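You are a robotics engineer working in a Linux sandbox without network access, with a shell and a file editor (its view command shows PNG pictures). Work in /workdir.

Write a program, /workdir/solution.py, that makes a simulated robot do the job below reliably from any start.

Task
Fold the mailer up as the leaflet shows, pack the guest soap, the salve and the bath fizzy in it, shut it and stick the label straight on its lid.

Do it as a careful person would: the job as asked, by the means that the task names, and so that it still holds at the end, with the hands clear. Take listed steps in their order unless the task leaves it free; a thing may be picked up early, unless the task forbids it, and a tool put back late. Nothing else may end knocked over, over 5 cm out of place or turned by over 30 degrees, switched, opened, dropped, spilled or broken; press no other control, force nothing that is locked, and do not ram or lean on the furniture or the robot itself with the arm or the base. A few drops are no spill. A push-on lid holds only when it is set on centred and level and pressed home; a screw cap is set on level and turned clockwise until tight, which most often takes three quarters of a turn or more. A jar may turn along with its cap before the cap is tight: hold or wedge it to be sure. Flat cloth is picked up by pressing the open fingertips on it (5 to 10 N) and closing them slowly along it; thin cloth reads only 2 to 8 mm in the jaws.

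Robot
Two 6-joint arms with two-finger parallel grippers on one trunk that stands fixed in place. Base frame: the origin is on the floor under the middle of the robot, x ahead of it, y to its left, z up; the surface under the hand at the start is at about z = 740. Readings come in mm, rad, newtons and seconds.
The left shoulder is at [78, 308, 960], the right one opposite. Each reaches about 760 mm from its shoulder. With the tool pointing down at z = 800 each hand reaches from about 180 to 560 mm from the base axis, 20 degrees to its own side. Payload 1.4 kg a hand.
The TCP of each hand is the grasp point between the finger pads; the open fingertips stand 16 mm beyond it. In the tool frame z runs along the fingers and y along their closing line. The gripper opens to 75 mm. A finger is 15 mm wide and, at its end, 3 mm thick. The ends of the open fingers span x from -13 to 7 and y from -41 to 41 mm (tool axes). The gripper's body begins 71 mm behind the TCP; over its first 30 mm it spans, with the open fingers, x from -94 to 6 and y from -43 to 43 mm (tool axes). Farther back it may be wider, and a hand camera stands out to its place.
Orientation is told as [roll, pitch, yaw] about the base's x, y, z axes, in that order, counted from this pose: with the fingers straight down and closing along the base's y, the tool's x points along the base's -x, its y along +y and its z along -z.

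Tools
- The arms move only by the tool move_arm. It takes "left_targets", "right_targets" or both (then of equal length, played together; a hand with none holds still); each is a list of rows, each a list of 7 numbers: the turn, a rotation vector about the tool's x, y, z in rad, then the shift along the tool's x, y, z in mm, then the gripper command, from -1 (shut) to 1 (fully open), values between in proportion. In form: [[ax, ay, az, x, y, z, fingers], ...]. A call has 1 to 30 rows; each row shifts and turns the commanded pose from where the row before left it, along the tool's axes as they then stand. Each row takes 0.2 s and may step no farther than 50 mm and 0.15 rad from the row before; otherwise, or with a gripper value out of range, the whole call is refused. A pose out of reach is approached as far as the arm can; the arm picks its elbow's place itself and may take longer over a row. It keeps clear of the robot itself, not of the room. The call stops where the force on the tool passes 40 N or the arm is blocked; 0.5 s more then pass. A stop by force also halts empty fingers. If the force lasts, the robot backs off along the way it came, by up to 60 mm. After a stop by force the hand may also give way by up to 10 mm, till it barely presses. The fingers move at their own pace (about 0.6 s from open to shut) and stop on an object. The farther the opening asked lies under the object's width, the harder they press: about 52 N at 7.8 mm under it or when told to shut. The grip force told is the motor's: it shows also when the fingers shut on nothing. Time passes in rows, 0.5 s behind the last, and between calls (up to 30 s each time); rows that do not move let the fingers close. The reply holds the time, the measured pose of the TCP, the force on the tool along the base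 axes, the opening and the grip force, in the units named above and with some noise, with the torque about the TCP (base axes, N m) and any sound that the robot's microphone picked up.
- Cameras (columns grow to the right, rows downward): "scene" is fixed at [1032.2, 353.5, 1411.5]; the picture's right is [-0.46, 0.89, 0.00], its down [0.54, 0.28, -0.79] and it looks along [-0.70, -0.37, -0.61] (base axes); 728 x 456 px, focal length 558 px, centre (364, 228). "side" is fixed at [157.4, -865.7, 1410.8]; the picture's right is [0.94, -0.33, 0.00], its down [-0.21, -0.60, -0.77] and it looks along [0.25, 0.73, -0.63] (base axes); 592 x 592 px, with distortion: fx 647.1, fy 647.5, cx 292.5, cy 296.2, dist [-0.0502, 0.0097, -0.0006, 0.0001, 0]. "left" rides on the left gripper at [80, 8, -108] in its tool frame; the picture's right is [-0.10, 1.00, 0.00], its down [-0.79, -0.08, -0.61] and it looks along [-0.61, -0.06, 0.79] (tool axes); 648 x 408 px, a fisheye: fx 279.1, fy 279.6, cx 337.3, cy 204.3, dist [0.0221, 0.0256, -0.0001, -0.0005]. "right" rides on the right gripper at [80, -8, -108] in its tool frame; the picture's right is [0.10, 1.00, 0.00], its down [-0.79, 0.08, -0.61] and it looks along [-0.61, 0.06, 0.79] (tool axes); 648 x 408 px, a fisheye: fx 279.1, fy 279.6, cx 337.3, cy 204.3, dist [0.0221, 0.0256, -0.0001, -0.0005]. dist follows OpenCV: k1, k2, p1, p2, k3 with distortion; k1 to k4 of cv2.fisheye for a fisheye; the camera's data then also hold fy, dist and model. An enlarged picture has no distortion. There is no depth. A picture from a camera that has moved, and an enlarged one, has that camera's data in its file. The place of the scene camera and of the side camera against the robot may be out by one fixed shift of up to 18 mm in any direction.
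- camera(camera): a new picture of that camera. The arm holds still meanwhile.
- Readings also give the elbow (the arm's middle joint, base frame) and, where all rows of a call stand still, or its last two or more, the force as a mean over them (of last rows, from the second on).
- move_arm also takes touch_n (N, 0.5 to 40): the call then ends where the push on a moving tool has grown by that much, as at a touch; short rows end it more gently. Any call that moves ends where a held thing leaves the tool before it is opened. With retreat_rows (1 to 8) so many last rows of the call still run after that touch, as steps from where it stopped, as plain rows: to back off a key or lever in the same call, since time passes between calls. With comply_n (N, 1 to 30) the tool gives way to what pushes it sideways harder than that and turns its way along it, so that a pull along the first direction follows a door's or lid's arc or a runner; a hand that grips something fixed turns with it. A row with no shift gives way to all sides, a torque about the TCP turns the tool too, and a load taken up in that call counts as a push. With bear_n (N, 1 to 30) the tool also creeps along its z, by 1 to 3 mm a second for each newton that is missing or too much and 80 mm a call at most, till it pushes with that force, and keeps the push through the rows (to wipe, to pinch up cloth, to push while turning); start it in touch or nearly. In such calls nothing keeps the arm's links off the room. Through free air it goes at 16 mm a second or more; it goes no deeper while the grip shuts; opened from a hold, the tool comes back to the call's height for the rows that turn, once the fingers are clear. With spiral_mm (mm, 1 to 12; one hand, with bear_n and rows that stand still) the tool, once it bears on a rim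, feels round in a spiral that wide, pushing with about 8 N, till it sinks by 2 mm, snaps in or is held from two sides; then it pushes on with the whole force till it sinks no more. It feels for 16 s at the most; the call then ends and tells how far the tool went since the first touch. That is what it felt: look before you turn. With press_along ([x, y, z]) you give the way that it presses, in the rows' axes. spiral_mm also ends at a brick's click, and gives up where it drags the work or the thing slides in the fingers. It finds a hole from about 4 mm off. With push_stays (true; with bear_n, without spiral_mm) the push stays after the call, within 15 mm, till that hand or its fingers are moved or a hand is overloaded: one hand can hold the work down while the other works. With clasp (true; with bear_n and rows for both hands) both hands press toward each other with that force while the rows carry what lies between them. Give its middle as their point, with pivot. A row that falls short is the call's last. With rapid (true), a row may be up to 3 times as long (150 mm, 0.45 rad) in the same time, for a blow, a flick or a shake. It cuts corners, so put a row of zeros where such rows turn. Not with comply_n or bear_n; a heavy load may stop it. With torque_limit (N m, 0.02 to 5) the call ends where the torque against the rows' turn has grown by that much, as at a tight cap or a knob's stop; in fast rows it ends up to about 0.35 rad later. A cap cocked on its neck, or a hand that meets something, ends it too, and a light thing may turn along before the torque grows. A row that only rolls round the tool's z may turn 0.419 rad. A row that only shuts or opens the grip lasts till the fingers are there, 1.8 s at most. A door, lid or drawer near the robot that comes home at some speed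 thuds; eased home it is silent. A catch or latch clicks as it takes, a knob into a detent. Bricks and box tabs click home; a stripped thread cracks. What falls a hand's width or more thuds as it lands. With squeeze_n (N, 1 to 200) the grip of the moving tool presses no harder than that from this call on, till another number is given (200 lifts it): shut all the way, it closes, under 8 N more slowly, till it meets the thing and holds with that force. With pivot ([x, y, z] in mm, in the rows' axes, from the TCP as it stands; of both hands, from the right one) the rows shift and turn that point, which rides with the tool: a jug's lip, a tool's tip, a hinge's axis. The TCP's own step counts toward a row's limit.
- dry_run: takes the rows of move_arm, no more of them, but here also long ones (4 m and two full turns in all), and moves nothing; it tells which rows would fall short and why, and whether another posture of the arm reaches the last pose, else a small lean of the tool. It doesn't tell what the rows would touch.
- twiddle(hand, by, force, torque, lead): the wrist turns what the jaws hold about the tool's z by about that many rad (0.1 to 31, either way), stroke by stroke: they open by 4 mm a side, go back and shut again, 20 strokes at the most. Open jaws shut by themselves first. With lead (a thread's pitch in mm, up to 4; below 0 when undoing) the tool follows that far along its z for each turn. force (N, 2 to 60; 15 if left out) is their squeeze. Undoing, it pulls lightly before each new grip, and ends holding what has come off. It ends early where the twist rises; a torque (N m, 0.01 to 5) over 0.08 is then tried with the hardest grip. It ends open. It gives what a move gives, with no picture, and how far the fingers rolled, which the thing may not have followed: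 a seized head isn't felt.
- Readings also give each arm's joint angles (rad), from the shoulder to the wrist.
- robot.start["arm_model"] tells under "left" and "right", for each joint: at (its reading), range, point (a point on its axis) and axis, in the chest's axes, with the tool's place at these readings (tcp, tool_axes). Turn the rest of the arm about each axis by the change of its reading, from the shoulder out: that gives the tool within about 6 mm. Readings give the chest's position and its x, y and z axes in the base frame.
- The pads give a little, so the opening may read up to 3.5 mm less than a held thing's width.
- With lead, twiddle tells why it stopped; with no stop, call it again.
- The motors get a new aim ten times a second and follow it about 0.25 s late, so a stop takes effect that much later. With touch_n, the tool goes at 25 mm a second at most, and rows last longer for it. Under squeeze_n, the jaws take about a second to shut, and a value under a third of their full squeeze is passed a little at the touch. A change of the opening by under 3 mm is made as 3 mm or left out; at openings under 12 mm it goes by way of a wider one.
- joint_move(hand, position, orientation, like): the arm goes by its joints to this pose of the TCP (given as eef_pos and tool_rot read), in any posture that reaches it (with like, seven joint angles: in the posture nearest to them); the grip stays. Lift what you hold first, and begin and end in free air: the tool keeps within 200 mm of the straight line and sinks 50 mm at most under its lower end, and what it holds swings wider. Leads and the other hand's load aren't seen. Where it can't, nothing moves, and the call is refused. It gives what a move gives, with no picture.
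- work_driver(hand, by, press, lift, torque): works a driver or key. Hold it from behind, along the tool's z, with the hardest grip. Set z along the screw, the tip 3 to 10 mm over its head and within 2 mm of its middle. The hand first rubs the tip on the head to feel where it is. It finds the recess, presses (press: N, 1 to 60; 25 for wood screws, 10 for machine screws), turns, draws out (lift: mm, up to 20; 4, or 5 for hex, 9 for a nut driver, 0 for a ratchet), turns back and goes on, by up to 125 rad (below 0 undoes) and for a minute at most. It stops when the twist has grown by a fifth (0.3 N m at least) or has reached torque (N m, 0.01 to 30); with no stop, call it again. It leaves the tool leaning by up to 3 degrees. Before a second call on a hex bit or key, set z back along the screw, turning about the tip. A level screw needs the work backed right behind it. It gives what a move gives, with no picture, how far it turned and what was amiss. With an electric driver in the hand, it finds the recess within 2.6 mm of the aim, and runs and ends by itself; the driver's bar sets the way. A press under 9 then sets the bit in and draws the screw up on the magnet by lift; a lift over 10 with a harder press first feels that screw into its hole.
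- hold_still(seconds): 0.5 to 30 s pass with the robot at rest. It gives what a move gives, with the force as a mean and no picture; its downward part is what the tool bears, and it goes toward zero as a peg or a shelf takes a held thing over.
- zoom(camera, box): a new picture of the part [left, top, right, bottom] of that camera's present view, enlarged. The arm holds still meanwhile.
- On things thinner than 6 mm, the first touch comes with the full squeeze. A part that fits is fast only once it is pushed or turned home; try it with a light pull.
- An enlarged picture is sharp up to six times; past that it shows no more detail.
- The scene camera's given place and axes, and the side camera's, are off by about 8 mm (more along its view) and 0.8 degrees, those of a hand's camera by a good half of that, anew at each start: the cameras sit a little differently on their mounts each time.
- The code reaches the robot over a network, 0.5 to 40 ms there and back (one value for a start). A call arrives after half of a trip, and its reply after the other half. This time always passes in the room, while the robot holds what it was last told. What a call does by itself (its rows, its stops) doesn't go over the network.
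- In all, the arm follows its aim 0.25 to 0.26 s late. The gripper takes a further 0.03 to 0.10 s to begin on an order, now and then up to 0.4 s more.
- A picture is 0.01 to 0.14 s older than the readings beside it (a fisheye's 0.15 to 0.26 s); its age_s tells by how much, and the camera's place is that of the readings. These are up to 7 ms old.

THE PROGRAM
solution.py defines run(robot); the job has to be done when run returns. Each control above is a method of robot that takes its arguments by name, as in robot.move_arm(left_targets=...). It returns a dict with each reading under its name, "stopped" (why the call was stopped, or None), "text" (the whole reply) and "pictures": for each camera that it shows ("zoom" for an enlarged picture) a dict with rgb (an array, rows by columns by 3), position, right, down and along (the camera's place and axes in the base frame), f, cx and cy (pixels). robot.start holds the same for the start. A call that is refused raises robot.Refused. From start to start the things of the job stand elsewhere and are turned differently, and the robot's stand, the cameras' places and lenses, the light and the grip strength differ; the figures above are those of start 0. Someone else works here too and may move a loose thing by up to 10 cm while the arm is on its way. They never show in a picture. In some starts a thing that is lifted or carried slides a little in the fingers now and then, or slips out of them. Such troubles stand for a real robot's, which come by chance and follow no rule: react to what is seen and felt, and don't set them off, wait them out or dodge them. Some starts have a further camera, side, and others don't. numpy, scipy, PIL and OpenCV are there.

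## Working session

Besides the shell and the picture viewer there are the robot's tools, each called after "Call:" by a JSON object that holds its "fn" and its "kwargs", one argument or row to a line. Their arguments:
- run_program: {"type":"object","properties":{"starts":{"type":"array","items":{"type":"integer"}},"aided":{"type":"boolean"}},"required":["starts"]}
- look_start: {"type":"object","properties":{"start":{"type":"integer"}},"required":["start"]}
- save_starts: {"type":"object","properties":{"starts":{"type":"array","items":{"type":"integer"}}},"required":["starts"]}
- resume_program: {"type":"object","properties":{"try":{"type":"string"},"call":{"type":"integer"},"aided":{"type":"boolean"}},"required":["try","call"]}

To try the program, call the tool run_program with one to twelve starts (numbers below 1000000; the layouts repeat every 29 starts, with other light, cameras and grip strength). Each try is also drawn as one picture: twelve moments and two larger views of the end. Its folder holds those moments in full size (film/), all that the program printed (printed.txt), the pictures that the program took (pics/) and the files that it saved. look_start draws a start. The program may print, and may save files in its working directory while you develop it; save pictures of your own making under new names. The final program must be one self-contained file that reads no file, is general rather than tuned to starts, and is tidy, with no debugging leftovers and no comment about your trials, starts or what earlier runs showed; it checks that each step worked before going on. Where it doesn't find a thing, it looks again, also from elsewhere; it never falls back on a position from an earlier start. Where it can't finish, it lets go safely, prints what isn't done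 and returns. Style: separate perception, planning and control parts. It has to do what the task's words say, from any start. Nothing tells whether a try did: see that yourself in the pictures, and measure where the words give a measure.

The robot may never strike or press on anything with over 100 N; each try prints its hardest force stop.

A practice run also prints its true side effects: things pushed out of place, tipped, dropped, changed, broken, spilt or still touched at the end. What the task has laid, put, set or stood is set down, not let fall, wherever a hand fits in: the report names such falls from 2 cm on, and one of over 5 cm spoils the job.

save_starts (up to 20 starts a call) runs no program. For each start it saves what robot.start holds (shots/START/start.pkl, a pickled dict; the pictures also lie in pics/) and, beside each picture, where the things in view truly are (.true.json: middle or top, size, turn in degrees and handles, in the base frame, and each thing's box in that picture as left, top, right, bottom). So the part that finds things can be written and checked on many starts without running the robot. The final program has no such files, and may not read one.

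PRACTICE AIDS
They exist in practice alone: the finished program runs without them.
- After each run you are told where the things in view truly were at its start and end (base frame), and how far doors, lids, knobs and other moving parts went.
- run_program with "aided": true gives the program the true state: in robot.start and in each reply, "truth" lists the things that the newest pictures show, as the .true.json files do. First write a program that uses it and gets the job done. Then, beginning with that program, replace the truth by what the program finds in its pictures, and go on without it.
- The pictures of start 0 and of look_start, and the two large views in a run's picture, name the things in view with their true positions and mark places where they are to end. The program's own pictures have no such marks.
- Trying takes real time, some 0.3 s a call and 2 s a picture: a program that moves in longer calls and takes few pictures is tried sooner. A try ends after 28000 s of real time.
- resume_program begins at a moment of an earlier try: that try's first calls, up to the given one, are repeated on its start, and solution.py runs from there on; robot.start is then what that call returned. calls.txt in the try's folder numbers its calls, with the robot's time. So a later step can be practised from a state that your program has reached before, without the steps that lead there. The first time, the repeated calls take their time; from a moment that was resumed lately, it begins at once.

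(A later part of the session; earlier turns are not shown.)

View /workdir/tmp/m.png

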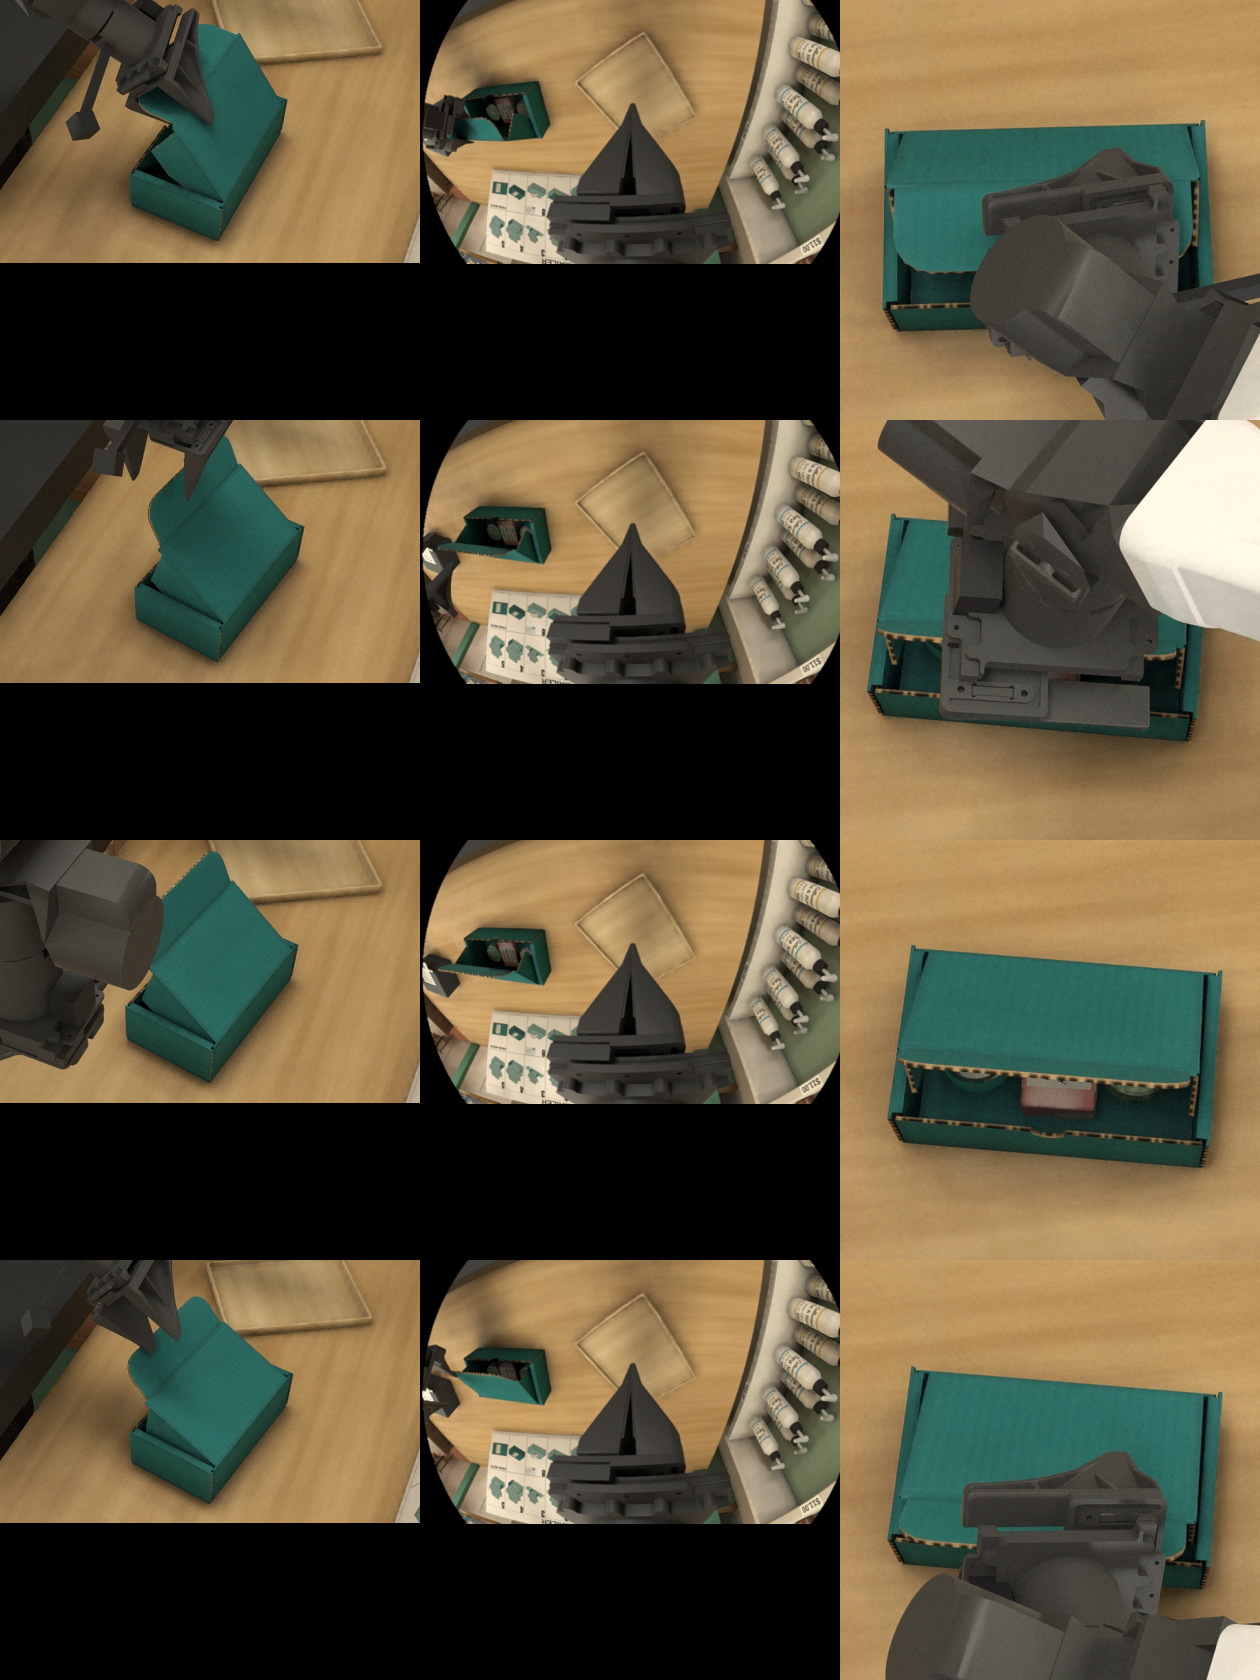

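```bash
cd /workdir && for d in runs/11[2-9]_start*; do [ -f $d/log.txt ] || continue; echo "$d $(sed -n '/===== shut_lid/,/===== press_lid_home/p' $d/log.txt | grep -c 'held thing left') $(grep -c 'sprung' $d/log.txt)"; done | awk '$2>0||$3>0'; for s in 205 208 234 236 189 196; do echo == $s; ./lg.sh 119 $s shut_lid press_lid_home | cut -c1-170; done
```

```text
runs/112_start126 1 0
runs/112_start26 0 4
runs/113_start152 1 1
runs/113_start51 1 1
runs/113_start52 1 0
runs/113_start86 0 1
runs/116_start110 1 1
runs/116_start113 1 1
runs/116_start114 0 1
runs/116_start115 1 0
runs/116_start141 0 1
runs/116_start81 0 1
runs/116_start82 1 0
runs/118_start203 1 0
runs/119_start213 1 4
== 205
===== shut_lid call 569
#576   observe roll_tuck_in right 392,-72,-84 moved 3,0,0   
#577 roll_tuck_in R(38,51,135) F(1,-6,3) g34.6 | tuck=144 | off -1,1,2
    held_off 1.7
#579 release_flap L(-87,-23,111) F(1,2,-1) g20.1 | lid=0 | off -1,1,2
#581 swing_lid_down R(38,-2,106) F(0,1,5) g34.9 | lid=39 back=91 | off -1,1,2 z2 tilt1
#586   observe swing_lid_down None 393,-73,-82 moved 1,2,1 lid=39(39) pitch=-2(1)  
#587 swing_lid_down R(34,-49,56) F(0,1,16) g64.2 | lid=91 tuck=89 | off -2,-7,-2
#588 held L(-393,-50,217) F(-1,2,0) g0.0 R(34,-50,56) F(-1,1,17) g64.2 | off -2,-7,-2
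#589 swing_lid_down R(33,-54,167) F(1,-1,-2) g64.2 | off -2,-7,-2
===== press_lid_home call 590
== 208
===== shut_lid call 558
#565   observe roll_tuck_in right 382,-8,-90 moved 1,-2,0   
#566 roll_tuck_in R(35,51,131) F(4,-8,2) g32.8 | tuck=148 | off 0,2,1
    held_off -3.5
#568 release_flap L(-86,-21,113) F(-1,2,-2) g20.1 | tuck=146 lid=0 | off 0,2,1
#570 swing_lid_down R(35,0,102) F(4,-1,2) g33.8 | lid=40 back=91 | off 0,2,1 z2 tilt1
#575   observe swing_lid_down None 385,-8,-89 moved 1,3,1 lid=39(40) pitch=-3(1)   1.0s
#576 swing_lid_down R(33,-47,54) F(-1,0,21) g62.7 | lid=91 tuck=90 | off -1,-8,-4
#577 held L(-319,-88,221) F(0,0,-2) g0.0 R(34,-47,54) F(0,1,21) g62.7 | off -1,-8,-4
#578 swing_lid_down R(31,-53,165) F(1,-2,-3) g62.7 | off -1,-8,-4
===== press_lid_home call 579
== 234
===== shut_lid call 561
#568   observe roll_tuck_in right 384,-75,-83 moved 5,0,0   
#569 roll_tuck_in R(34,49,134) F(2,-6,3) g35.6 | lf=88 tuck=143 | off -1,1,2
    held_off 0.4
#571 release_flap L(-90,-22,112) F(3,2,-4) g20.1 | lid=0 | off -2,1,2
#573 swing_lid_down R(34,-3,106) F(0,1,4) g35.0 | tuck=145 lid=38 back=91 | off -2,1,2 z2 tilt2
#578   observe swing_lid_down None 386,-75,-83 moved 0,2,1 lid=38(38) pitch=-3(2)  
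#579 swing_lid_down R(31,-53,55) F(0,1,16) g62.7 | lid=91 tuck=88 | off -2,-6,-3
#580 held L(-393,-45,219) F(0,-2,-2) g0.0 R(31,-53,55) F(0,1,17) g62.7 | off -2,-6,-3
#581 swing_lid_down R(30,-57,170) F(1,-1,-4) g62.7 | off -2,-6,-3
===== press_lid_home call 582
== 236
===== shut_lid call 516
#523   observe roll_tuck_in right 382,7,-92 moved 6,-1,-1   
#524 roll_tuck_in R(37,49,135) F(1,-2,6) g35.3 | tuck=144 | off 0,1,1
    held_off 0.9
#526 release_flap L(-89,-21,113) F(1,2,0) g20.2 | off 0,2,1
#528 swing_lid_down R(38,-2,104) F(0,0,3) g35.3 | lid=39 back=91 | off 1,1,0 z2 tilt2
#533   observe swing_lid_down None 383,5,-92 moved 2,1,0 lid=39(39) pitch=-3(2)  
#534 swing_lid_down R(36,-50,55) F(0,0,20) g64.4 | lid=91 tuck=89 | off -1,-7,-4
#535 held L(-299,-104,221) F(1,-4,-1) g0.0 R(36,-50,55) F(0,0,20) g64.4 | off -1,-7,-4
#536 swing_lid_down R(33,-55,166) F(1,0,-2) g64.4 | off -1,-7,-4
===== press_lid_home call 537
== 189
===== shut_lid call 552
#559   observe roll_tuck_in right 382,-38,-88 moved 6,-1,0   
#560 roll_tuck_in R(36,49,135) F(0,-1,5) g34.9 | lf=89 tuck=143 | off -3,1,1
    held_off 1.5
#562 release_flap L(-89,-19,114) F(2,3,-5) g20.0 | lid=1 | off -3,1,1
#564 swing_lid_down R(36,-4,107) F(-2,2,1) g35.1 | lid=38 back=91 | off -3,1,1 z3 tilt3
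#569   observe swing_lid_down None 383,-37,-87 moved 0,1,1 lid=40(38) pitch=-4(3) ERR 2.7,-0.3,-0.2 
#570 swing_lid_down R(34,-52,55) F(2,-1,16) g64.4 | tuck=89 lid=91 | off -2,-6,-2
#571 held L(-351,-74,220) F(1,0,-2) g0.0 R(34,-52,55) F(1,-2,16) g64.4 | off -2,-6,-2
#572 swing_lid_down R(32,-57,168) F(-2,2,-1) g64.4 | off -2,-6,-2
===== press_lid_home call 573
== 196
===== shut_lid call 522
#529   observe roll_tuck_in right 385,-21,-88 moved 7,0,0   
#530 roll_tuck_in R(37,49,136) F(0,-2,5) g35.1 | tuck=142 | off -1,3,1
    held_off 1.9
#532 release_flap L(-91,-21,114) F(3,3,-3) g20.0 | off -1,3,1
#534 swing_lid_down R(36,-2,105) F(-2,2,1) g35.4 | lid=40 back=91 | off -1,3,1 z1 tilt1
#539   observe swing_lid_down None 386,-22,-86 moved 1,1,2 lid=40(40) pitch=-2(1)  
#540 swing_lid_down R(34,-50,55) F(-2,1,17) g64.2 | tuck=88 lid=91 | off -4,-3,-2
#541 held L(-338,-73,220) F(-1,-2,-3) g0.0 R(35,-50,55) F(-1,1,16) g64.2 | off -4,-3,-2
#542 swing_lid_down R(33,-56,167) F(-1,2,-2) g64.2 | off -4,-3,-2
===== press_lid_home call 543
```

```bash
cd /workdir && cat > tmp/d2.py <<'E'
from vw import *
O=observations('runs/119_start213'); ims=[]
print([n for n in O if n>500])
for n in (513,523):
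    V=decode(O[n]); print(list(V))
    ims+= [V['scene'].rgb*1.5,V['right'].rgb*1.5]
montage(ims,2,700)
E
./py tmp/d2.py; sed -n 1,140p src/55_worker.py
```

```text
[513, 523, 539, 552, 558, 565, 578, 591, 597, 604, 617]
['scene', 'right', 'left', 'side']
['scene', 'right', 'left', 'side']
class Worker:
    """Plays strokes on the mailer, and keeps track of where it lies and how far it is folded."""

    def __init__(self, robot):
        self.rig = Rig(robot)
        self.room = Room()
        self.box = on_table(0, 0, 0)
        self.angles = dict.fromkeys(CREASES, 0.0)
        self.last = {}
        self.tried = 0

    def look(self, camera):
        self.rig.wait()
        return self.rig.look(camera)

    def mailer_views(self):
        self.rig.wait()
        points = apply(self.box, 1.25 * mailer_points(self.angles))
        return {camera: self.rig.look(camera, None if camera in HANDS else points) for camera in self.rig.lenses}

    def observe(self, hand=None, *creases):
        """Measure where the mailer lies, where this hand is beside it, and how these creases stand."""
        for attempt in attempts("the mailer doesn't look as it should", 4):
            fit = MailerFit(self.mailer_views(), self.box, self.angles, creases)
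            fit.cover(wide=attempt > 0)
            fit.sharpen()
            box, angles = fit.state(fit.x)
            nearby = separation(box, self.box)[0] < 35
            self.rebase(box)
            if nearby and fit.fits():
                break
        self.angles |= {name: angles[name] for name in creases}
        if hand:
            self.rig.models[hand].correct(self.rig.read(hand), fit.hand_error(hand, self.rig.tip(hand)))

    def rebase(self, box):
        """The box is found to be here; what the hands were last told stays the same in the room."""
        change = inverse(box) @ self.box
        for hand, step in self.last.items():
            self.last[hand] = for_hand(hand, placed(change, for_hand(hand, [step])))[0]
        self.box = box

    def obstacles(self, hand):
        other = OTHER[hand]
        return np.vstack([self.room.in_the_way(other, self.rig.tip(other), self.rig.gap(other)),
                          mailer_balls(self.box, self.angles)])

    def travel(self, goals, opening=0.0, speed=230, **options):
        """Take hands through free air to these poses; one that is held up sets out anew, with a wider berth."""
        for hand, goal in goals.items():
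            require(self.room.free(hand, arm_balls(hand, joint_angles(hand, goal))) > -25, "an arm has no room for its work")
        for attempt in attempts("an arm's way is blocked"):
            routes = {hand: self.room.route(hand, self.rig.aim(hand), goal, max(opening, self.rig.gap(hand)),
                                            self.obstacles(hand), 1 + 2 * attempt) for hand, goal in goals.items()}
            paths = {hand: [(tip, self.rig.opening[hand] if 2 * index + 1 < len(route) else opening)
                            for index, tip in enumerate(route)] for hand, route in routes.items()}
            with contextlib.suppress(Blocked):
                return self.rig.move(paths, speed, **options)

    def rest(self, *hands):
        self.travel({hand: rest_pose(hand) for hand in hands or HANDS})

    def path(self, hand, stroke):
        return [(pushing(hand, self.box @ step.pose, self.box[:3, :3] @ step.force), step.opening)
                for step in for_hand(hand, stroke)]

    def here(self, hand):
        """The waypoint at which a hand has come to rest."""
        step = Waypoint((0, 0, 0), 0, opening=self.rig.opening[hand])
        return for_hand(hand, [step.but(pose=inverse(self.box) @ self.rig.tip(hand))])[0]

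    def go_both(self, strokes, speed=50, **options):
        self.last.update({hand: stroke[-1] for hand, stroke in strokes.items()})
        self.rig.move({hand: self.path(hand, stroke) for hand, stroke in strokes.items()}, speed, **options)

    def go(self, hand, stroke, speed=50, **options):
        self.go_both({hand: stroke}, speed, **options)

    def approach(self, hand, step):
        self.travel({hand: self.path(hand, [step])[0][0]}, step.opening, squeeze_n=200)

    def line_up(self, hand, step, *creases):
        """Travel to a waypoint and look at the mailer from there, till it is found where it was expected."""
        for _ in attempts("the mailer doesn't stay in its place"):
            self.approach(hand, step)
            expected = self.box
            self.observe(hand, *creases)
            if shift_between(expected, self.box) < 20:
                break

    def do(self, hand, stroke, speed=50, **options):
        self.line_up(hand, stroke[0])
        self.go(hand, stroke, speed, **options)

    def held_off(self, hand, direction):
        """By how much (mm) something keeps a hand from its last waypoint, in this direction."""
        self.rig.wait()
        return (self.here(hand).pose - self.last[hand].pose)[:3, 3] @ direction

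    def withdraw(self, hand, *shifts):
        self.go(hand, [self.last[hand].but(shift, force=np.zeros(3)) for shift in shifts], 120)

    def let_go(self, hand, opening=45, back=0, up=75):
        apart = self.here(hand).but((0, 0, 4), opening=opening)
        self.go(hand, [apart] * 3 + [apart.but((0, 0, up), back)], 100)

    def stand_clear(self):
        """Both hands let go of what they hold and draw back, as far as they can."""
        for hand in sorted(HANDS, key=lambda hand: -self.rig.tip(hand)[2, 3]):
            gap = self.rig.gap(hand)
            with contextlib.suppress(Failure):
                self.let_go(hand, min(gap + 24, 62) if gap > 0.3 else 0, 50, 25)
        for hand in HANDS:
            with contextlib.suppress(Failure):
                self.rest(hand)

    def work_through(self, steps, creases, tries=3):
        """Take these steps; after a mishap these creases are measured, and the steps are begun anew."""
        for tried in range(tries):
            self.tried = tried
            try:
                if tried:
                    self.angles |= {"pitch": 0, "roll": 0}
                    self.observe(None, *creases)
                for step in steps:
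                    step(self)
                return
            except Failure:
                self.stand_clear()
                if tried == tries - 1:
                    raise

    def holds(self, hand, thickness=CARD, tolerance=2.0):
        self.rig.wait()
        return abs(self.rig.gap(hand) - thickness) < tolerance

    @contextlib.contextmanager
    def pinned(self, hand, spots, stroke, *folds, against=(0, 0)):
        """This hand holds the mailer down, out of the way of the other's stroke and of these folds."""
        other = OTHER[hand]
```

View /workdir/tmp/m.png

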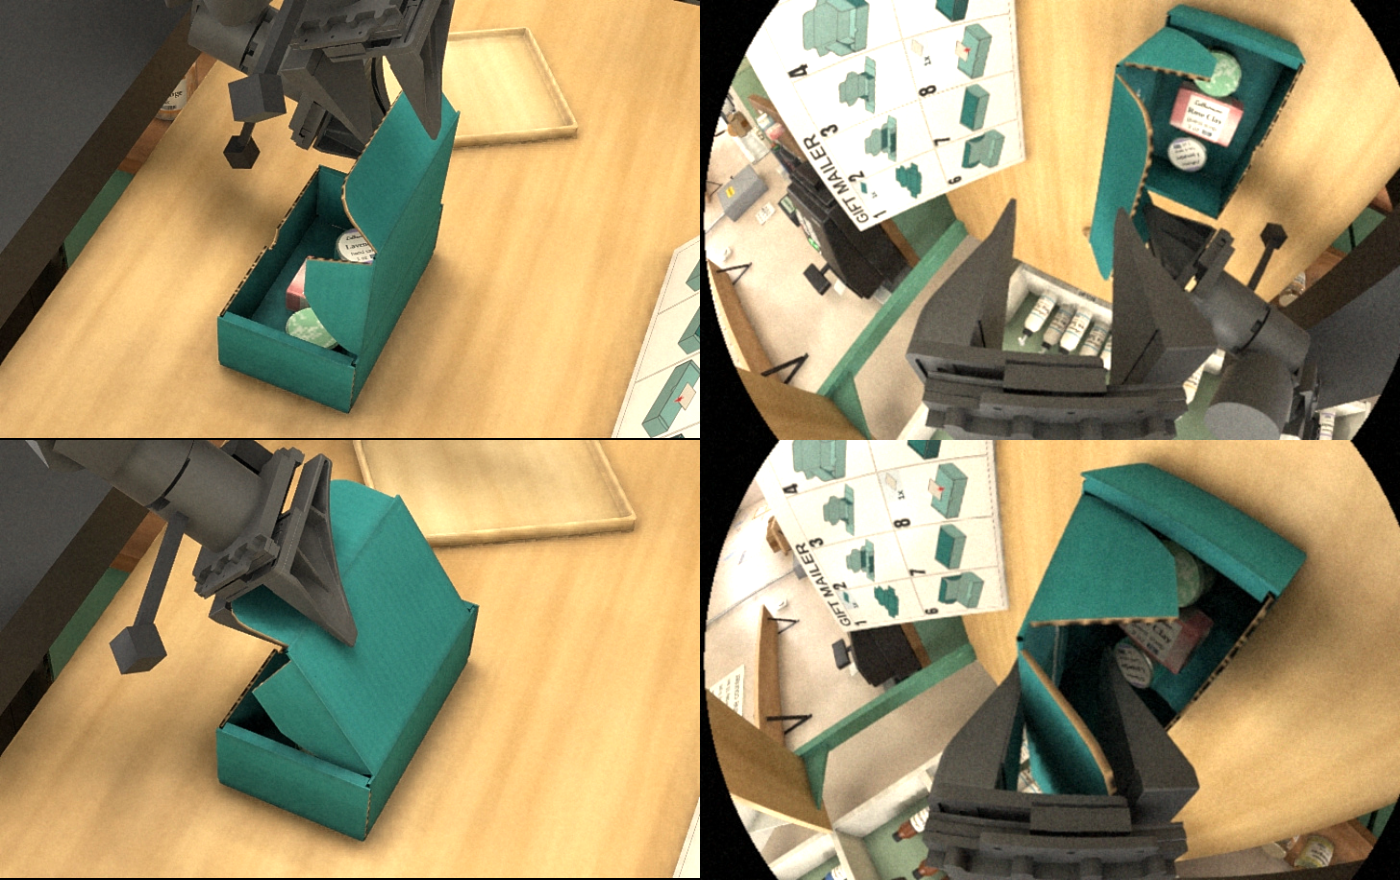

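```bash
cd /workdir && cat src/10_mailer.py | sed -n 1,110p; cat src/34_folded.py; sed -n 1,60p src/40_plan.py
```

```text
# ======================================================================================
# The mailer: its panels as they lie in the flat blank
# ======================================================================================

CARD, DOUBLE_WALL = 3.0, 9.8
GOODS = {"guest soap": (35, 24, 24), "salve": (24, 24, 22), "bath fizzy": (24, 24, 22)}  # half sides, height
GOOD_WIDTH, LABEL_HEIGHT, TRAY_FLOOR = 47.0, 75.0, 5.0


class Panel:
    """A stiff piece of the blank; it rises about a crease through `hinge` on its parent."""

    def __init__(self, parent, hinge, outward, outline):
        self.parent = parent
        self.hinge = np.array([*hinge, CARD / 2])
        self.axis = np.cross([*outward, 0], [0, 0, 1.0])
        self.outline = np.array(outline, float)

    def samples(self, step=16):
        """Points that are spread evenly over the panel."""
        low, high = self.outline.min(0), self.outline.max(0)
        xs, ys = (np.linspace(a, b, 2 + int((b - a) / step)) for a, b in zip(low, high))
        return [(x, y, CARD / 2) for x in xs for y in ys
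                if cv2.pointPolygonTest(self.outline.astype(np.float32), (x, y), True) > -4]


def make_panels():
    def both_halves(half):
        return half + [(-x, y) for x, y in half[::-1] if abs(x) > 1e-6]

    panels = {
        "bottom": Panel(None, (0, 0), (0, 1), both_halves([(98, -56.5), (98, 56.5)])),
        "front": Panel("bottom", (0, -56.5), (0, -1),
                       both_halves(arc(0, -114.3, 11, 90, 0) + [(95, -114.3), (95, -56.5)])),
        "back": Panel("bottom", (0, 56.5), (0, 1), both_halves([(95, 56.5), (95, 114.3)])),
        "lid": Panel("back", (0, 114.3), (0, 1), both_halves([(87, 114.3), (87, 223)])),
        "tuck": Panel("lid", (0, 223), (0, 1), both_halves([(82, 223)] + arc(60, 252, 22, 0, 90))),
    }
    ear = [(95, 59.5), (142, 59.5), (147, 64.5), (147, 96), (122, 110), (95, 112)]
    wings = [
        ("front ear", "front", 95, [(x, -y) for x, y in ear[::-1]]),
        ("back ear", "back", 95, ear),
        ("outer", "bottom", 98, [(98, -56.5), (101, -57.7), (156, -57.7), (156, 57.7),
                                 (101, 57.7), (98, 56.5)]),
        ("top", "{} outer", 156, [(156, -54), (163, -54), (163, 54), (156, 54)]),
        ("inner", "{} top", 163, [(163, -54), (218.5, -50.5), (218.5, 50.5), (163, 54)]),
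        ("flap", "lid", 87, [(87, 116), (95, 117.5), (105, 123), (115, 132.5), (125, 145.5),
                             (135, 162), (135, 199), (87, 216)]),
    ]
    for hand, side in SIDE.items():
        for name, parent, crease, outline in wings:
            panels[f"{hand} {name}"] = Panel(parent.format(hand), (side * crease, 0), (side, 0),
                                             [(side * x, y) for x, y in outline[::side]])
    return panels


PANELS = make_panels()
SLOTS = [np.array([(89, 18), (93.5, 18), (93.5, 41), (89, 41)]) * (sx, sy)
         for sx in (-1, 1) for sy in (-1, 1)]


def panel_frames(angles):
    """Where each panel of the flat blank is carried by these angles of the creases and of the bottom (degrees)."""
    pitch, roll = angles.get("pitch", 0.0), angles.get("roll", 0.0)
    frames = {"bottom": turn_about((0, 56.5 * np.tanh(2 * pitch), 0), RIGHTWARD, -pitch)
              @ turn_about((98 * np.tanh(2 * roll), 0, 0), FORWARD, -roll)}
    for name, panel in PANELS.items():
        if panel.parent:
            frames[name] = frames[panel.parent] @ turn_about(panel.hinge, panel.axis,
                                                             angles.get(name, 0.0))
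    return frames


class BlankEdges:
    """Points along the edges of the blank's panels, and which of them a camera can see."""

    ORIGIN = np.array([-240, -130])

    def __init__(self):
        self.map = np.full((420, 480), -1, np.int16)
        loops = [(0, slot[::int(np.sign(slot[0].prod()))][::-1]) for slot in SLOTS]
        for index, panel in enumerate(PANELS.values()):
            cv2.fillPoly(self.map, [np.round(panel.outline - self.ORIGIN).astype(np.int32)], index)
            loops.append((index, panel.outline))
        rims = [rim(loop, 0, 6) for _, loop in loops]
        steps = np.vstack([np.roll(points, -1, 0) - points for points in rims])
        self.panel = np.repeat([index for index, _ in loops], [len(points) for points in rims])
        self.points, self.along = np.vstack(rims) + steps / 2, unit(steps)

    def seen_from(self, view, frames):
        """The panel, the place on the face that looks at the camera and the normal in the picture, for open edges."""
        eyes = np.array([apply(inverse(frame), view.pose[:3, 3]) for frame in frames])
        facing = unit(eyes[self.panel] - self.points - (0, 0, CARD / 2))[:, 2:]
        points = self.points + (facing > 0) * (0, 0, CARD)
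        here, further, outside = (carried(frames[self.panel], points + shift)
                                  for shift in (0, self.along, 2.5 * np.cross(self.along, (0, 0, 1))))
        pixels = view.pixels(here)
        seen = view.shows(pixels) & (np.abs(facing[:, 0]) > 0.1)
        for index, (frame, eye) in enumerate(zip(frames, eyes)):
            rays = apply(inverse(frame), outside) - eye
            share = (CARD / 2 - eye[2]) / (rays[:, 2] + 1e-9)
            cells = np.clip(np.round((eye + share[:, None] * rays)[:, :2] - self.ORIGIN), 0, (479, 419)).astype(int)
            seen &= (self.map[cells[:, 1], cells[:, 0]] != index) | (share < 0) | ((share - 1) * np.linalg.norm(rays, axis=1) > 8)
        normals = unit(view.pixels(further) - pixels)[:, ::-1] * (-1, 1) * np.sign(facing)
        return self.panel[seen], points[seen], normals[seen]


EDGES = BlankEdges()
CREASES = ["pitch", "roll", *list(PANELS)[1:]]
PANEL_RIMS = [rim(panel.outline, CARD / 2, 25) for panel in PANELS.values()]


def carried(frames, points):
    """Each point as its own frame carries it."""
    return np.einsum("nij,nj->ni", frames[:, :3, :3], points) + frames[:, :3, 3]


class MailerFit:
    """Fits the mailer's place and creases to pictures, starting from what is expected.

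    The unknowns, among them how far each camera is out, are counted in units of their likely size.
    """

    def __init__(self, views, box, angles, loose):
        self.cameras, self.views, self.box = list(views), list(views.values()), box
        self.expected = np.array([angles.get(name, 0.0) for name in CREASES])
        self.spread = np.r_[20, 20, 8, [20 if name in loose else 0.4 for name in CREASES]]
        self.camera_spread = np.repeat([(1.5, 0.005) if name in HANDS else (0.6, 0) for name in views], 3, axis=1)
        self.x = np.zeros(self.spread.size + self.camera_spread.size)
        self.silhouette = Silhouette(self.views, ("teal", "wood"))

    def state(self, x):
        change = x[:self.spread.size] * self.spread
        return moved(self.box, *change[:3]), dict(zip(CREASES, self.expected + change[3:]))

    def frames(self, x):
        box, angles = self.state(x)
        return box @ np.array(list(panel_frames(angles).values()))

    def body(self, x):
        return [*map(apply, self.frames(x), PANEL_RIMS)]

    def cover(self, wide):
        """Roughly: the mailer is laid over as much teal and as little wood as can be."""
        def merit(x):
            return self.silhouette.score(self.body(x @ free)) - (300 if wide else 1500) * np.abs(x).sum()

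        free = np.eye(self.x.size)[np.flatnonzero(self.spread > 3)]
        starts = itertools.product((0, -3, 3) if wide else (0,), repeat=3)
        self.x = max((climb(merit, np.pad(start, (0, len(free) - 3)), np.full(len(free), 0.8), 3) for start in starts),
                     key=merit) @ free

    def fits(self):
        return self.silhouette.share(self.body(self.x)) > 0.88

    def slips(self, x):
        return x[self.spread.size:].reshape(-1, 6) * self.camera_spread

    def hand_error(self, hand, tip):
        """How far a hand's fingertips lie from where they were thought to be."""
        index = self.cameras.index(hand)
        slip = self.slips(self.x)[index]
        return slip[:3] + np.cross(slip[3:], (tip - self.views[index].pose)[:3, 3])

    def project(self, x, edges):
        frames = self.frames(x)
        for view, slip, (panels, points, *_) in zip(self.views, self.slips(x), edges):
            rays = (carried(frames[panels], points) - view.pose[:3, 3] - slip[:3]) @ rotation(slip[3:])
            yield view.pixels(view.pose[:3, 3] + rays), np.linalg.norm(rays, axis=1) / view.focal[0]

    def sharpen(self):
        """Exactly: its edges are drawn to the nearest borders of teal that face the same way."""
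        borders = [np.concatenate([teal_borders(view, 3), teal_borders(view, 7), np.full((2, 1, 2), 1e4)], 1)
                   for view in self.views]
        trees = [cKDTree(np.c_[points, 12 * normals]) for points, normals in borders]
        for tolerance in (5, 4, 3, 2, 2, 1.5, 1, 1):
            edges = [EDGES.seen_from(view, self.frames(self.x)) for view in self.views]
            targets, weights = [], []
            for (pixels, scale), (*_, normals), border, tree in zip(self.project(self.x, edges), edges, borders, trees):
                nearest, facing = border[:, tree.query(np.c_[pixels, 12 * normals])[1]]
                targets.append(nearest)
                weights.append(((facing * normals).sum(1) > 0.85)
                               / (1 + (np.linalg.norm(nearest - pixels, axis=1) * scale / (2 * tolerance)) ** 4))

            def misfit(x):
                return np.concatenate([((pixels - target) * edge[2]).sum(1) * scale * weight / tolerance ** 0.5
                                       for (pixels, scale), target, edge, weight in zip(self.project(x, edges), targets, edges, weights)] + [x])

            now = misfit(self.x)
            slopes = np.array([misfit(self.x + step) - now for step in 0.01 * np.eye(self.x.size)]).T / 0.01
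            self.x = self.x - np.linalg.lstsq(slopes, now, rcond=None)[0]


def likeliest(views, box, states):
    """Of these states of its creases, the one that the mailer looks most like."""
    def merit(angles):
        fit = MailerFit(views, box, angles, ())
        fit.cover(wide=False)
        return fit.silhouette.score(fit.body(fit.x))

    return max(states, key=merit)


# ======================================================================================
# Planning
# ======================================================================================

OVERFOLD = 142.0    # card that is held this far over springs back to nearly square
HELD_BACK_WALL = 86.5   # any lower and its ears are too high for the side walls, higher and its flaps are in their way
TUCKED_LID = 60.0   # a lid that is this far down has its tuck behind the front wall
SETTING_TIME = 5.0  # s for which a crease is held bent
DRAG_EXCESS = 1.15  # fingertips creep on the card that they drag
THRUST = 12.0       # N against a cut edge, so that friction can lift it
ELBOW_ROOM = 25.0   # what an arm keeps free around it on its way
FORK = 40.0         # opening of a hand that has one finger under a panel and one over it


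def sprung_back(degrees):
    """Where a crease comes to rest after it was held at this angle."""
    return 0.61 * degrees - 3.5


def grip(position, heading=-90.0, lean=(0.0, 0.0)):
    """A fingertip pose.

    With the fingers straight down, `heading` is the direction (degrees from X) in which the
    camera stands out; the hand is then leant over its tips by `lean` degrees towards X and Y.
    """
    upright = np.array([[cosd(heading), sind(heading), 0], [sind(heading), -cosd(heading), 0],
                        [0, 0, -1]]).T
    return pose(position, rotation(np.radians([-lean[1], lean[0], 0])) @ upright)


def rest_pose(hand):
    return grip((290, -SIDE[hand] * 310, TABLE_Z + 220), 180)


def survey_poses(hand, blank):
    """Varied poses from which a hand's camera sees most of the flat blank."""
    side = SIDE[hand]
    x, y, _ = apply(blank, (0, 30, 0))
    frame = on_table(np.clip(x, 320, 420), y, -90)
    wishes = [(0, 30, 150, 0, (0, 0)), (60, 20, 105, 0, (40, 0)), (90, -10, 105, 60, (35, -10)),
              (0, -10, 115, 110, (10, 10)), (-40, 10, 105, 50, (-15, 0)), (0, 40, 110, 10, (0, -25)),
              (90, 30, 105, -50, (15, -10)), (60, 0, 110, -30, (20, 20)), (-30, 10, 105, 20, (30, 10))]
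    poses = []
    for aside, ahead, up, turn, lean in wishes:
        for back in range(0, 200, 20):
            wish = frame @ grip((side * (aside + back), ahead - 0.6 * back, up), -90 + side * turn,
                                (side * lean[0], lean[1]))
            if joint_margin(hand, wish) > 0.2:
                poses.append(wish)
                break
    return poses


def facing_pose(room, frame, obstacles):
    """A pose from which the left hand's camera looks at the upper face of something in the other hand."""
    def option(bearing, elevation, distance):
        aside = np.array([cosd(bearing), sind(bearing)])
        camera = frame[:3, 3] + distance * np.r_[cosd(elevation) * aside, sind(elevation)]
        tip = grip(camera, bearing, (79 - elevation) * aside) @ pose(-CAMERA_FROM_TIP)
        return min(room.space("left", tip, obstacles), 28) - bearing / 5 + elevation / 5 - distance / 20, tip
```

```bash
cd /workdir && cat exp/dev.py exp/all.py exp/f3.py
```

```text
import pickle, base64, zlib, io, sys, time, traceback
np.set_printoptions(suppress=True, linewidth=170, precision=1)
SHORT={'front wall':'front','back wall':'back','lid':'lid'}
def tname(n):
    n=n.replace('mailer ','')
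    return SHORT.get(n,n.replace('wall top','top').replace(' wall','').replace('lid wing','flap').replace('lid ','').replace('tuck flap','tuck'))
def abbr(n): return ''.join(w[0] for w in n.split()) if ' ' in n else n
def say(*a):
    with open('log.txt','a') as f: f.write(" ".join(str(x) for x in a).replace("np.float64","")+'\n')
def fmt(v,d=0): return ','.join(f'{x:.{d}f}' for x in v)
class Counter:
    def __init__(s,robot,n=0): s._r=robot; s.n=n; s.start=robot.start; s.Refused=robot.Refused; s.truth=robot.start.get('truth',[])
    def __getattr__(s,k):
        f=getattr(s._r,k)
        def g(**kw):
            if s.n>1700: raise RuntimeError('too many calls')
            try: r=f(**kw)
            except s.Refused as e: say('   !! refused',k,e); raise
            s.n+=1
            if 'truth' in r: s.truth=r['truth']
            extra=[l for l in r['text'].split('\n') if not l.startswith(('left_','right_','clock','chest','left joints','right joints','taken','head','stops so far','hardest press')) and 'times;' not in l]
            if extra and k in('move_arm','hold_still','joint_move'): say('   !![%d]'%s.n,' | '.join(extra)[:200])
            return r
        return g
def tangles(job): return {tname(t['name']):t['now'] for t in job.rig.robot.truth if 'now' in t}
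def tbox(job):
    for t in job.rig.robot.truth:
        if t['name']=='mailer': return np.array([*t['centre'],t['yaw'],t['tilt']])
def where():
    f=sys._getframe(2); out=[]
    while f and len(out)<2:
        if f.f_code.co_name in Job.__dict__ or f.f_code.co_name in('carry','pinned','let_go'): out.append(f.f_code.co_name)
        f=f.f_back
    return out[0] if out else ''
def status(job,tag,hands=HANDS):
    r=job.rig; b=tbox(job); G=job.__dict__.get('gauge'); A=tangles(job); old=job.__dict__.setdefault('told',{})
    ch={k:v for k,v in A.items() if abs(v-old.get(k,0))>1.5}; old.update(ch)
    say(f'#{r.robot.n} t{r.readings["clock"]:.0f} {tag}',*[f"{h[0].upper()}({fmt(apply(inverse(job.box),r.tip(h)[:3,3]))}) F({fmt(r.force(h)@job.box[:3,:3])}) g{r.gap(h)}" for h in hands],'|',' '.join(f'{abbr(k)}={v:.0f}' for k,v in ch.items()),
        '' if b is None or G is None else f'| off {fmt(place_of(inverse(job.box)@G@on_table(b[0],b[1],b[3])))} z{b[2]-741:.0f} tilt{b[4]:.0f}')
NP=[0]
def peek(job,tag,at=(0,20,60),rad=190,cams=None):
    ims=[]
    for c in cams or job.rig.fixed:
        v=_look(job.rig,c,None if c in HANDS else apply(job.box,np.array(at)+rad*np.r_[np.eye(3),-np.eye(3)]*[1,1,.6]))
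        ims.append(cv2.resize(v.rgb,(int(v.size[0]*400/v.size[1]),400),interpolation=cv2.INTER_AREA))
    NP[0]+=1; cv2.imwrite(f'p{NP[0]:02d}_{tag}.png',np.clip(np.hstack(ims)[:,:,::-1],0,255).astype(np.uint8))
class Pk(pickle.Pickler):
    def persistent_id(s,o): return o.__name__ if isinstance(o,type) and globals().get(o.__name__) is o else None
class Up(pickle.Unpickler):
    def persistent_load(s,n): return globals()[n]
def checkpoint(job,name):
    job.rig.wait(); r=job.rig; rb=r.robot; r.robot=None
    for v in r.lenses.values(): v.rgb=None; v.__dict__.pop('colours',None)
    f=io.BytesIO(); Pk(f).dump(job); r.robot=rb
    pickle.dump(dict(n=rb.n,blob=f.getvalue(),name=name),open(f'ck_{name}.pkl','wb')); say('=====',name,'call',rb.n)
JOB=[None]
def begin(robot):
    if not STATE: job,name=Job(Counter(robot)),'survey'
    else:
        st=pickle.loads(zlib.decompress(base64.b64decode(STATE))); name=st['name']
        job=Up(io.BytesIO(st['blob'])).load(); job.rig.robot=Counter(robot,st['n'])
    JOB[0]=job; job.next=name; return job
def est(job,h):
    rig=job.rig; q=joint_angles(h,rig.read(h)); t,P,D=arm_chain(q); tau=(joint_angles(h,rig.command[h])-q)*JOINT_STIFFNESS
    W=1/(np.radians([.2,.25,.2,.35,.25,.4])*JOINT_STIFFNESS)
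    return ((np.linalg.lstsq(np.cross(D,t[:3,3]-P)/1000*W[:,None],tau*W,rcond=None)[0]*(1,SIDE[h],1))@job.box[:3,:3]).round()
_look=Rig.look; OBS=[0,None]
def look(rig,c,points=None):
    v=_look(rig,c,points); job=JOB[0]; d=dict(v.__dict__); d['rgb']=None
    d.update(cam=c,tag=where(),obs=OBS[1],n=rig.robot.n,gain=rig.gains[c],truth=rig.robot.truth,tips={h:(rig.tip(h),rig.gap(h)) for h in HANDS},box=job.box,angles=dict(job.angles),gauge=job.__dict__.get('gauge'))
    d['rgb']=cv2.imencode('.jpg',np.clip(np.round(v.rgb/rig.gains[c]),0,255).astype(np.uint8),[cv2.IMWRITE_JPEG_QUALITY,96,cv2.IMWRITE_JPEG_SAMPLING_FACTOR,cv2.IMWRITE_JPEG_SAMPLING_FACTOR_444])[1]
    with open('views.pkl','ab') as f: pickle.dump(d,f)
    v.truth=rig.robot.truth; return v
Rig.look=look
_go=Worker.go_both
def go_both(job,strokes,speed=50,**o):
    r=_go(job,strokes,speed,**o); status(job,where(),list(strokes)); return r
Worker.go_both=go_both
_wait=Rig.wait
def wait(rig,seconds=0.5):
    _wait(rig,seconds)
    if seconds>2: status(JOB[0],'held')
Rig.wait=wait
def true_state(job,views):
    T={t['name']:t for v in views for t in v.truth}; m=T.get('mailer')
    if m is None: return None,{}
    P={tname(n):t for n,t in T.items() if 'now' in t}; A={n:t['now'] for n,t in P.items()}|{'pitch':m['tilt']}; B=on_table(*m['centre'][:2],m['yaw'])
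    for w in('front','back'):
        ears=[n for n in P if n.endswith(w+' ear') or w=='back' and 'flap' in n]
        if w not in P and ears:
            def err(a):
                fr=panel_frames(job.angles|A|{w:a}); return sum(np.linalg.norm(apply(B@fr[n],[*(PANELS[n].outline.min(0)+PANELS[n].outline.max(0))/2,1.5])-P[n]['centre'])**2 for n in ears)
            A[w]=float(min(np.arange(0,140),key=err))
    return job.gauge@B,A
_observe=Worker.observe; _views=Worker.mailer_views; SEEN=[None]
def mailer_views(job,*a): SEEN[0]=_views(job,*a); return SEEN[0]
Worker.mailer_views=mailer_views
def observe(job,hand=None,*names):
    OBS[1]=(job.rig.robot.n,hand,names); was=job.box; t=time.process_time(); tip=job.rig.tip(hand or 'left')
    _observe(job,hand,*names)
    OBS[1]=None; B,A=true_state(job,SEEN[0].values()) if 'gauge' in job.__dict__ else (None,{})
    e=np.zeros(3) if B is None else place_of(inverse(B)@job.box); dt=(job.rig.tip(hand or 'left')-tip)[:3,3]@job.box[:3,:3]
    say(f'#{job.rig.robot.n}   observe',where(),hand,fmt(place_of(job.box)),'moved',fmt(place_of(inverse(was)@job.box)),' '.join(f'{abbr(n)}={job.angles.get(n,0):.0f}'+(f'({A[n]:.0f})' if n in A else '') for n in names),
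        'ERR '+fmt(e,1) if abs(e).max()>2.2 else '','trim '+fmt(dt) if abs(dt).max()>2.5 else '',f'{time.process_time()-t:.1f}s')
Worker.observe=observe
def spy(name,show):
    f=globals()[name]
    def g(*a,**k):
        t=time.process_time(); r=f(*a,**k); say('   ',name,show(r,*a),f'{time.process_time()-t:.1f}s'); return r
    globals()[name]=g
spy('plan_place',lambda r,room,box,stage,*l:f'{stage} {fmt(place_of(box))} ({room_for(room,stage,box).min():.0f}) -> {fmt(place_of(r))} ({room_for(room,stage,r).min():.0f})')
spy('plan_heave',lambda r,*a:[fmt(x) for x in r]); spy('plan_second_heave',lambda r,*a:r); spy('plan_label',lambda r,*a:r); spy('calibrate',lambda r,m,s,*a:(len(s),fmt(place_of(r))))
spy('find_goods',lambda r,*a:{k:fmt(place_of(v)) for k,v in r.items()}); spy('find_label',lambda r,*a:{k:fmt(place_of(v)) for k,v in r.items()}); spy('find_leaflet',lambda r,*a:fmt(place_of(r)))
_held=Worker.held_off
def held_off(job,hand,d): r=_held(job,hand,d); say('    held_off',round(r,1)); return r
Worker.held_off=held_off
_fit=fit_thing
def fit_thing(views,name,guess,*a):
    r=_fit(views,name,guess,*a)
    if sys._getframe(1).f_code.co_name in Job.__dict__: say('    fit',name,None if r is None else fmt([*place_of(inverse(guess)@r),(inverse(guess)@r)[2,3]],1))
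    return r
class Until(Exception): pass
def steps(job,until=None):
    skip=[job.next]
    def wrap(s):
        def f(job):
            n=s.__name__
            if skip and n!=skip[0]: return
            if skip: skip.pop()
            else: seen=job.__dict__.setdefault('seen',[]); seen.append(n); checkpoint(job,n) if seen.count(n)==1 else say('-----',n,'again')
            if n==until: raise Until
            job.now=n
            try: s(job)
            except Failure as e: say('MISHAP',n,str(e)[:150]); status(job,'at'); peek(job,'fail',cams=list(job.rig.lenses)); raise
            finally: job.now=None
            if n=='survey' and tbox(job) is not None: b=tbox(job); job.gauge=job.box@inverse(on_table(b[0],b[1],b[3]))
        return f
    try:
        for part,(S,C,*k) in ({'survey':([Job.survey,Job.explore],[],1)}|PARTS).items():
            job.part=part; job.work_through([*map(wrap,S)],C,*k)
        checkpoint(job,'end'); say('FINISHED')
    except Until: say('FINISHED')
    except Failure as e: say('FAILED',part,e)
    except Exception: say('FAILED',part,traceback.format_exc())
def close(job,tag,cam,at,rad=15):
    v=_look(job.rig,cam,np.array(at)+rad*np.r_[np.eye(3),-np.eye(3)]); NP[0]+=1; cv2.imwrite(f'p{NP[0]:02d}_{tag}.png',np.clip(v.rgb[:,:,::-1],0,255).astype(np.uint8))
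_feel=Job.feel_floor
def feel_floor(job,*a): r=_feel(job,*a); say('    floor',round(r,1)); return r
Job.feel_floor=feel_floor
spy('sight_thing',lambda r,v,n,g:None if r is None else fmt((inverse(g)@r)[:3,3],1)); spy('find_table_edge',lambda r,*a:round(r))
_route=Room.route
def route(room,hand,start,goal,opening,obstacles,care=1):
    t=time.process_time(); R=_route(room,hand,start,goal,opening,obstacles,care); t=time.process_time()-t
    B=[arm_balls(hand,joint_angles(hand,p),opening,load=room.loads[hand]) for p in [start]+R]; c=[min(room.free(hand,b),gap_between(b,obstacles)) for b in B]
    if min(c)<min(c[0]-4,c[-1]-4,16): say('    route',where(),hand,len(R),fmt([c[0],min(c),c[-1]]),f'{t:.1f}s')
    return R
Room.route=route
def run(robot): steps(begin(robot))

def run(robot):
    global plan_pick
    job=begin(robot); H=int(robot.start['pictures']['scene']['rgb'][::7,::7].sum())
    if H%4==0:
        _sw=Job.swing_lid_down
        def swing_lid_down(job):
            Job.swing_lid_down=_sw; s=lower_lid(); say('INJECTED lid')
            job.go('right',s[:5]); job.rig.wait(3); job.go('right',[s[3],s[2]]+roll_tuck(45)[:0:-1]); job.withdraw('right',(0,0,60))
            job.angles|={"pitch": 0, "lid": 90, "tuck": 115}
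        Job.swing_lid_down=swing_lid_down
    _pp=plan_pick
    def once(*a):
        global plan_pick
        plan_pick=_pp; keep=SOAP_SKEWS[:]; t,r=[(20,0),(0,12),(20,12)][H%3]
        SOAP_SKEWS[:]=list({(t*i,r*j) for i in(1,-1) for j in(1,-1)}); say('INJECTED skew',t,r)
        try: return _pp(*a)
        finally: SOAP_SKEWS[:]=keep
    plan_pick=once
    _has=Job.has_load
    def has_load(job,tol=30):
        r=_has(job,tol)
        if tol<30: say('    load',job.rig.gap('left'))
        return r
    Job.has_load=has_load
    steps(job)
```

```bash
cd /workdir && sed -n '/^class Waypoint/,/^def placed/p' src/40_plan.py; cat > tmp/d3.py <<'E'
from vw import *
def fingers(P,op):
    a,b=apply(P,[(0,op/2,0),(0,-op/2,0)]); return (a,b) if a[1]<b[1] else (b,a)
fr=panel_frames({'back':89,'lid':0,'tuck':44})['tuck']
print('crease',apply(fr,(36,223,1.5)),'edge',apply(fr,(36,274,1.5)))
for s in roll_tuck():
    f,r=fingers(s.pose,s.opening); print(f,r,apply(inverse(fr),f)-(0,223,0), s.pose[:3,2])
for d in sorted(glob.glob('runs/119_start*')):
    O=observations(d)
    for n,xs in O.items():
        if xs[0]['tag']=='roll_tuck_in':
            V=decode(xs); B,A=true_state(V); v=V['right']; A=v.angles|A
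            fr=B@panel_frames(A)['tuck']; tip,gap=v.tips['right']
            fit=MailerFit(V,v.box,v.angles,()); fit.cover(False); fit.sharpen(); e=fit.hand_error('right',tip); b,a=fit.state(fit.x)
            f,r=fingers(inverse(B)@tip,gap); print(d[5:],{k:round(A[k]) for k in('back','lid','tuck')},{k:round(a[k]) for k in('back','lid','tuck')},apply(inverse(fr)@B,f)-(0,223,0),e@B[:3,:3],place_of(inverse(B)@b))
E
./py tmp/d3.py
```

```text
crease [ 36.   59.4 168. ] edge [ 36.   24.6 205.3]
[ 39.7  32.9 224.5] [ 42.8  77.1 247.7] [ 39.7  59.4 -17.6] [-0.2  0.5 -0.9]
[ 36.   31.9 199.7] [ 39.1  76.  222.9] [36. 42. -0.] [-0.2  0.5 -0.9]
[ 36.   16.4 183.1] [ 39.2  71.2 207.2] [36.  40.4 22.7] [-0.3  0.4 -0.9]
[ 36.   12.3 160.7] [ 38.4  69.4 179. ] [36.  26.8 40.9] [-0.3  0.3 -0.9]
[ 36.   19.3 143.8] [ 37.2  73.4 153.3] [36.   9.7 47.3] [-0.3  0.2 -1. ]
[ 36.   32.7 131.5] [ 36.6  67.4 135.8] [36.  -8.4 45.9] [-0.3  0.1 -1. ]
119_start189 {'back': 90, 'lid': -1, 'tuck': 43} {'back': 88, 'lid': 1, 'tuck': 44} [ 35.1  60.  -16. ] [1.  0.7 1.2] [ 2.   0.  -0.8]
119_start191 {'back': 90, 'lid': -1, 'tuck': 44} {'back': 89, 'lid': 0, 'tuck': 44} [ 38.3  55.  -15.1] [ 1.8 -1.1  0.2] [-0.2  0.5 -0.7]
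119_start193 {'back': 90, 'lid': -1, 'tuck': 44} {'back': 88, 'lid': 0, 'tuck': 44} [ 35.9  61.4 -16.3] [-0.2  0.6  0.6] [ 0.6 -1.3 -0.1]
119_start196 {'back': 90, 'lid': -1, 'tuck': 44} {'back': 88, 'lid': 1, 'tuck': 44} [ 33.2  59.3 -15.2] [ 1.1 -1.   0.3] [ 2.1 -0.8 -0.4]
119_start198 {'back': 90, 'lid': -1, 'tuck': 44} {'back': 89, 'lid': 0, 'tuck': 43} [ 38.2  59.5 -16.7] [-0.2  0.5  1.1] [ 1.4 -0.9  0.1]
119_start201 {'back': 90, 'lid': 0, 'tuck': 43} {'back': 89, 'lid': 1, 'tuck': 43} [ 36.5  61.  -19.9] [ 0.2 -1.8 -0.4] [0.5 0.3 0.6]
119_start205 {'back': 90, 'lid': -1, 'tuck': 44} {'back': 88, 'lid': 0, 'tuck': 43} [ 38.2  58.1 -18.5] [0.9 1.3 1.2] [ 1.3  1.1 -0.8]
119_start208 {'back': 90, 'lid': -1, 'tuck': 44} {'back': 88, 'lid': 1, 'tuck': 44} [ 37.7  53.7 -16.7] [ 0.  -0.3  0.1] [ 0.2 -0.9 -0.6]
119_start213 {'back': 90, 'lid': -1, 'tuck': 43} {'back': 89, 'lid': 0, 'tuck': 43} [ 35.6  60.  -16.3] [ 0.7  0.2 -0.1] [ 0.2 -1.1  0.1]
119_start232 {'back': 90, 'lid': 0, 'tuck': 43} {'back': 89, 'lid': 1, 'tuck': 43} [ 34.5  58.8 -14.8] [0.6 0.  1.5] [ 1.3 -1.9  0.7]
119_start234 {'back': 90, 'lid': -1, 'tuck': 44} {'back': 89, 'lid': 0, 'tuck': 43} [ 32.4  58.7 -17.9] [1.2 0.2 0.8] [ 0.9  1.1 -0.5]
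119_start236 {'back': 90, 'lid': -1, 'tuck': 44} {'back': 89, 'lid': 1, 'tuck': 44} [ 33.5  56.4 -17.9] [ 1.  -0.2  0.6] [ 0.9 -0.3  0.1]
```

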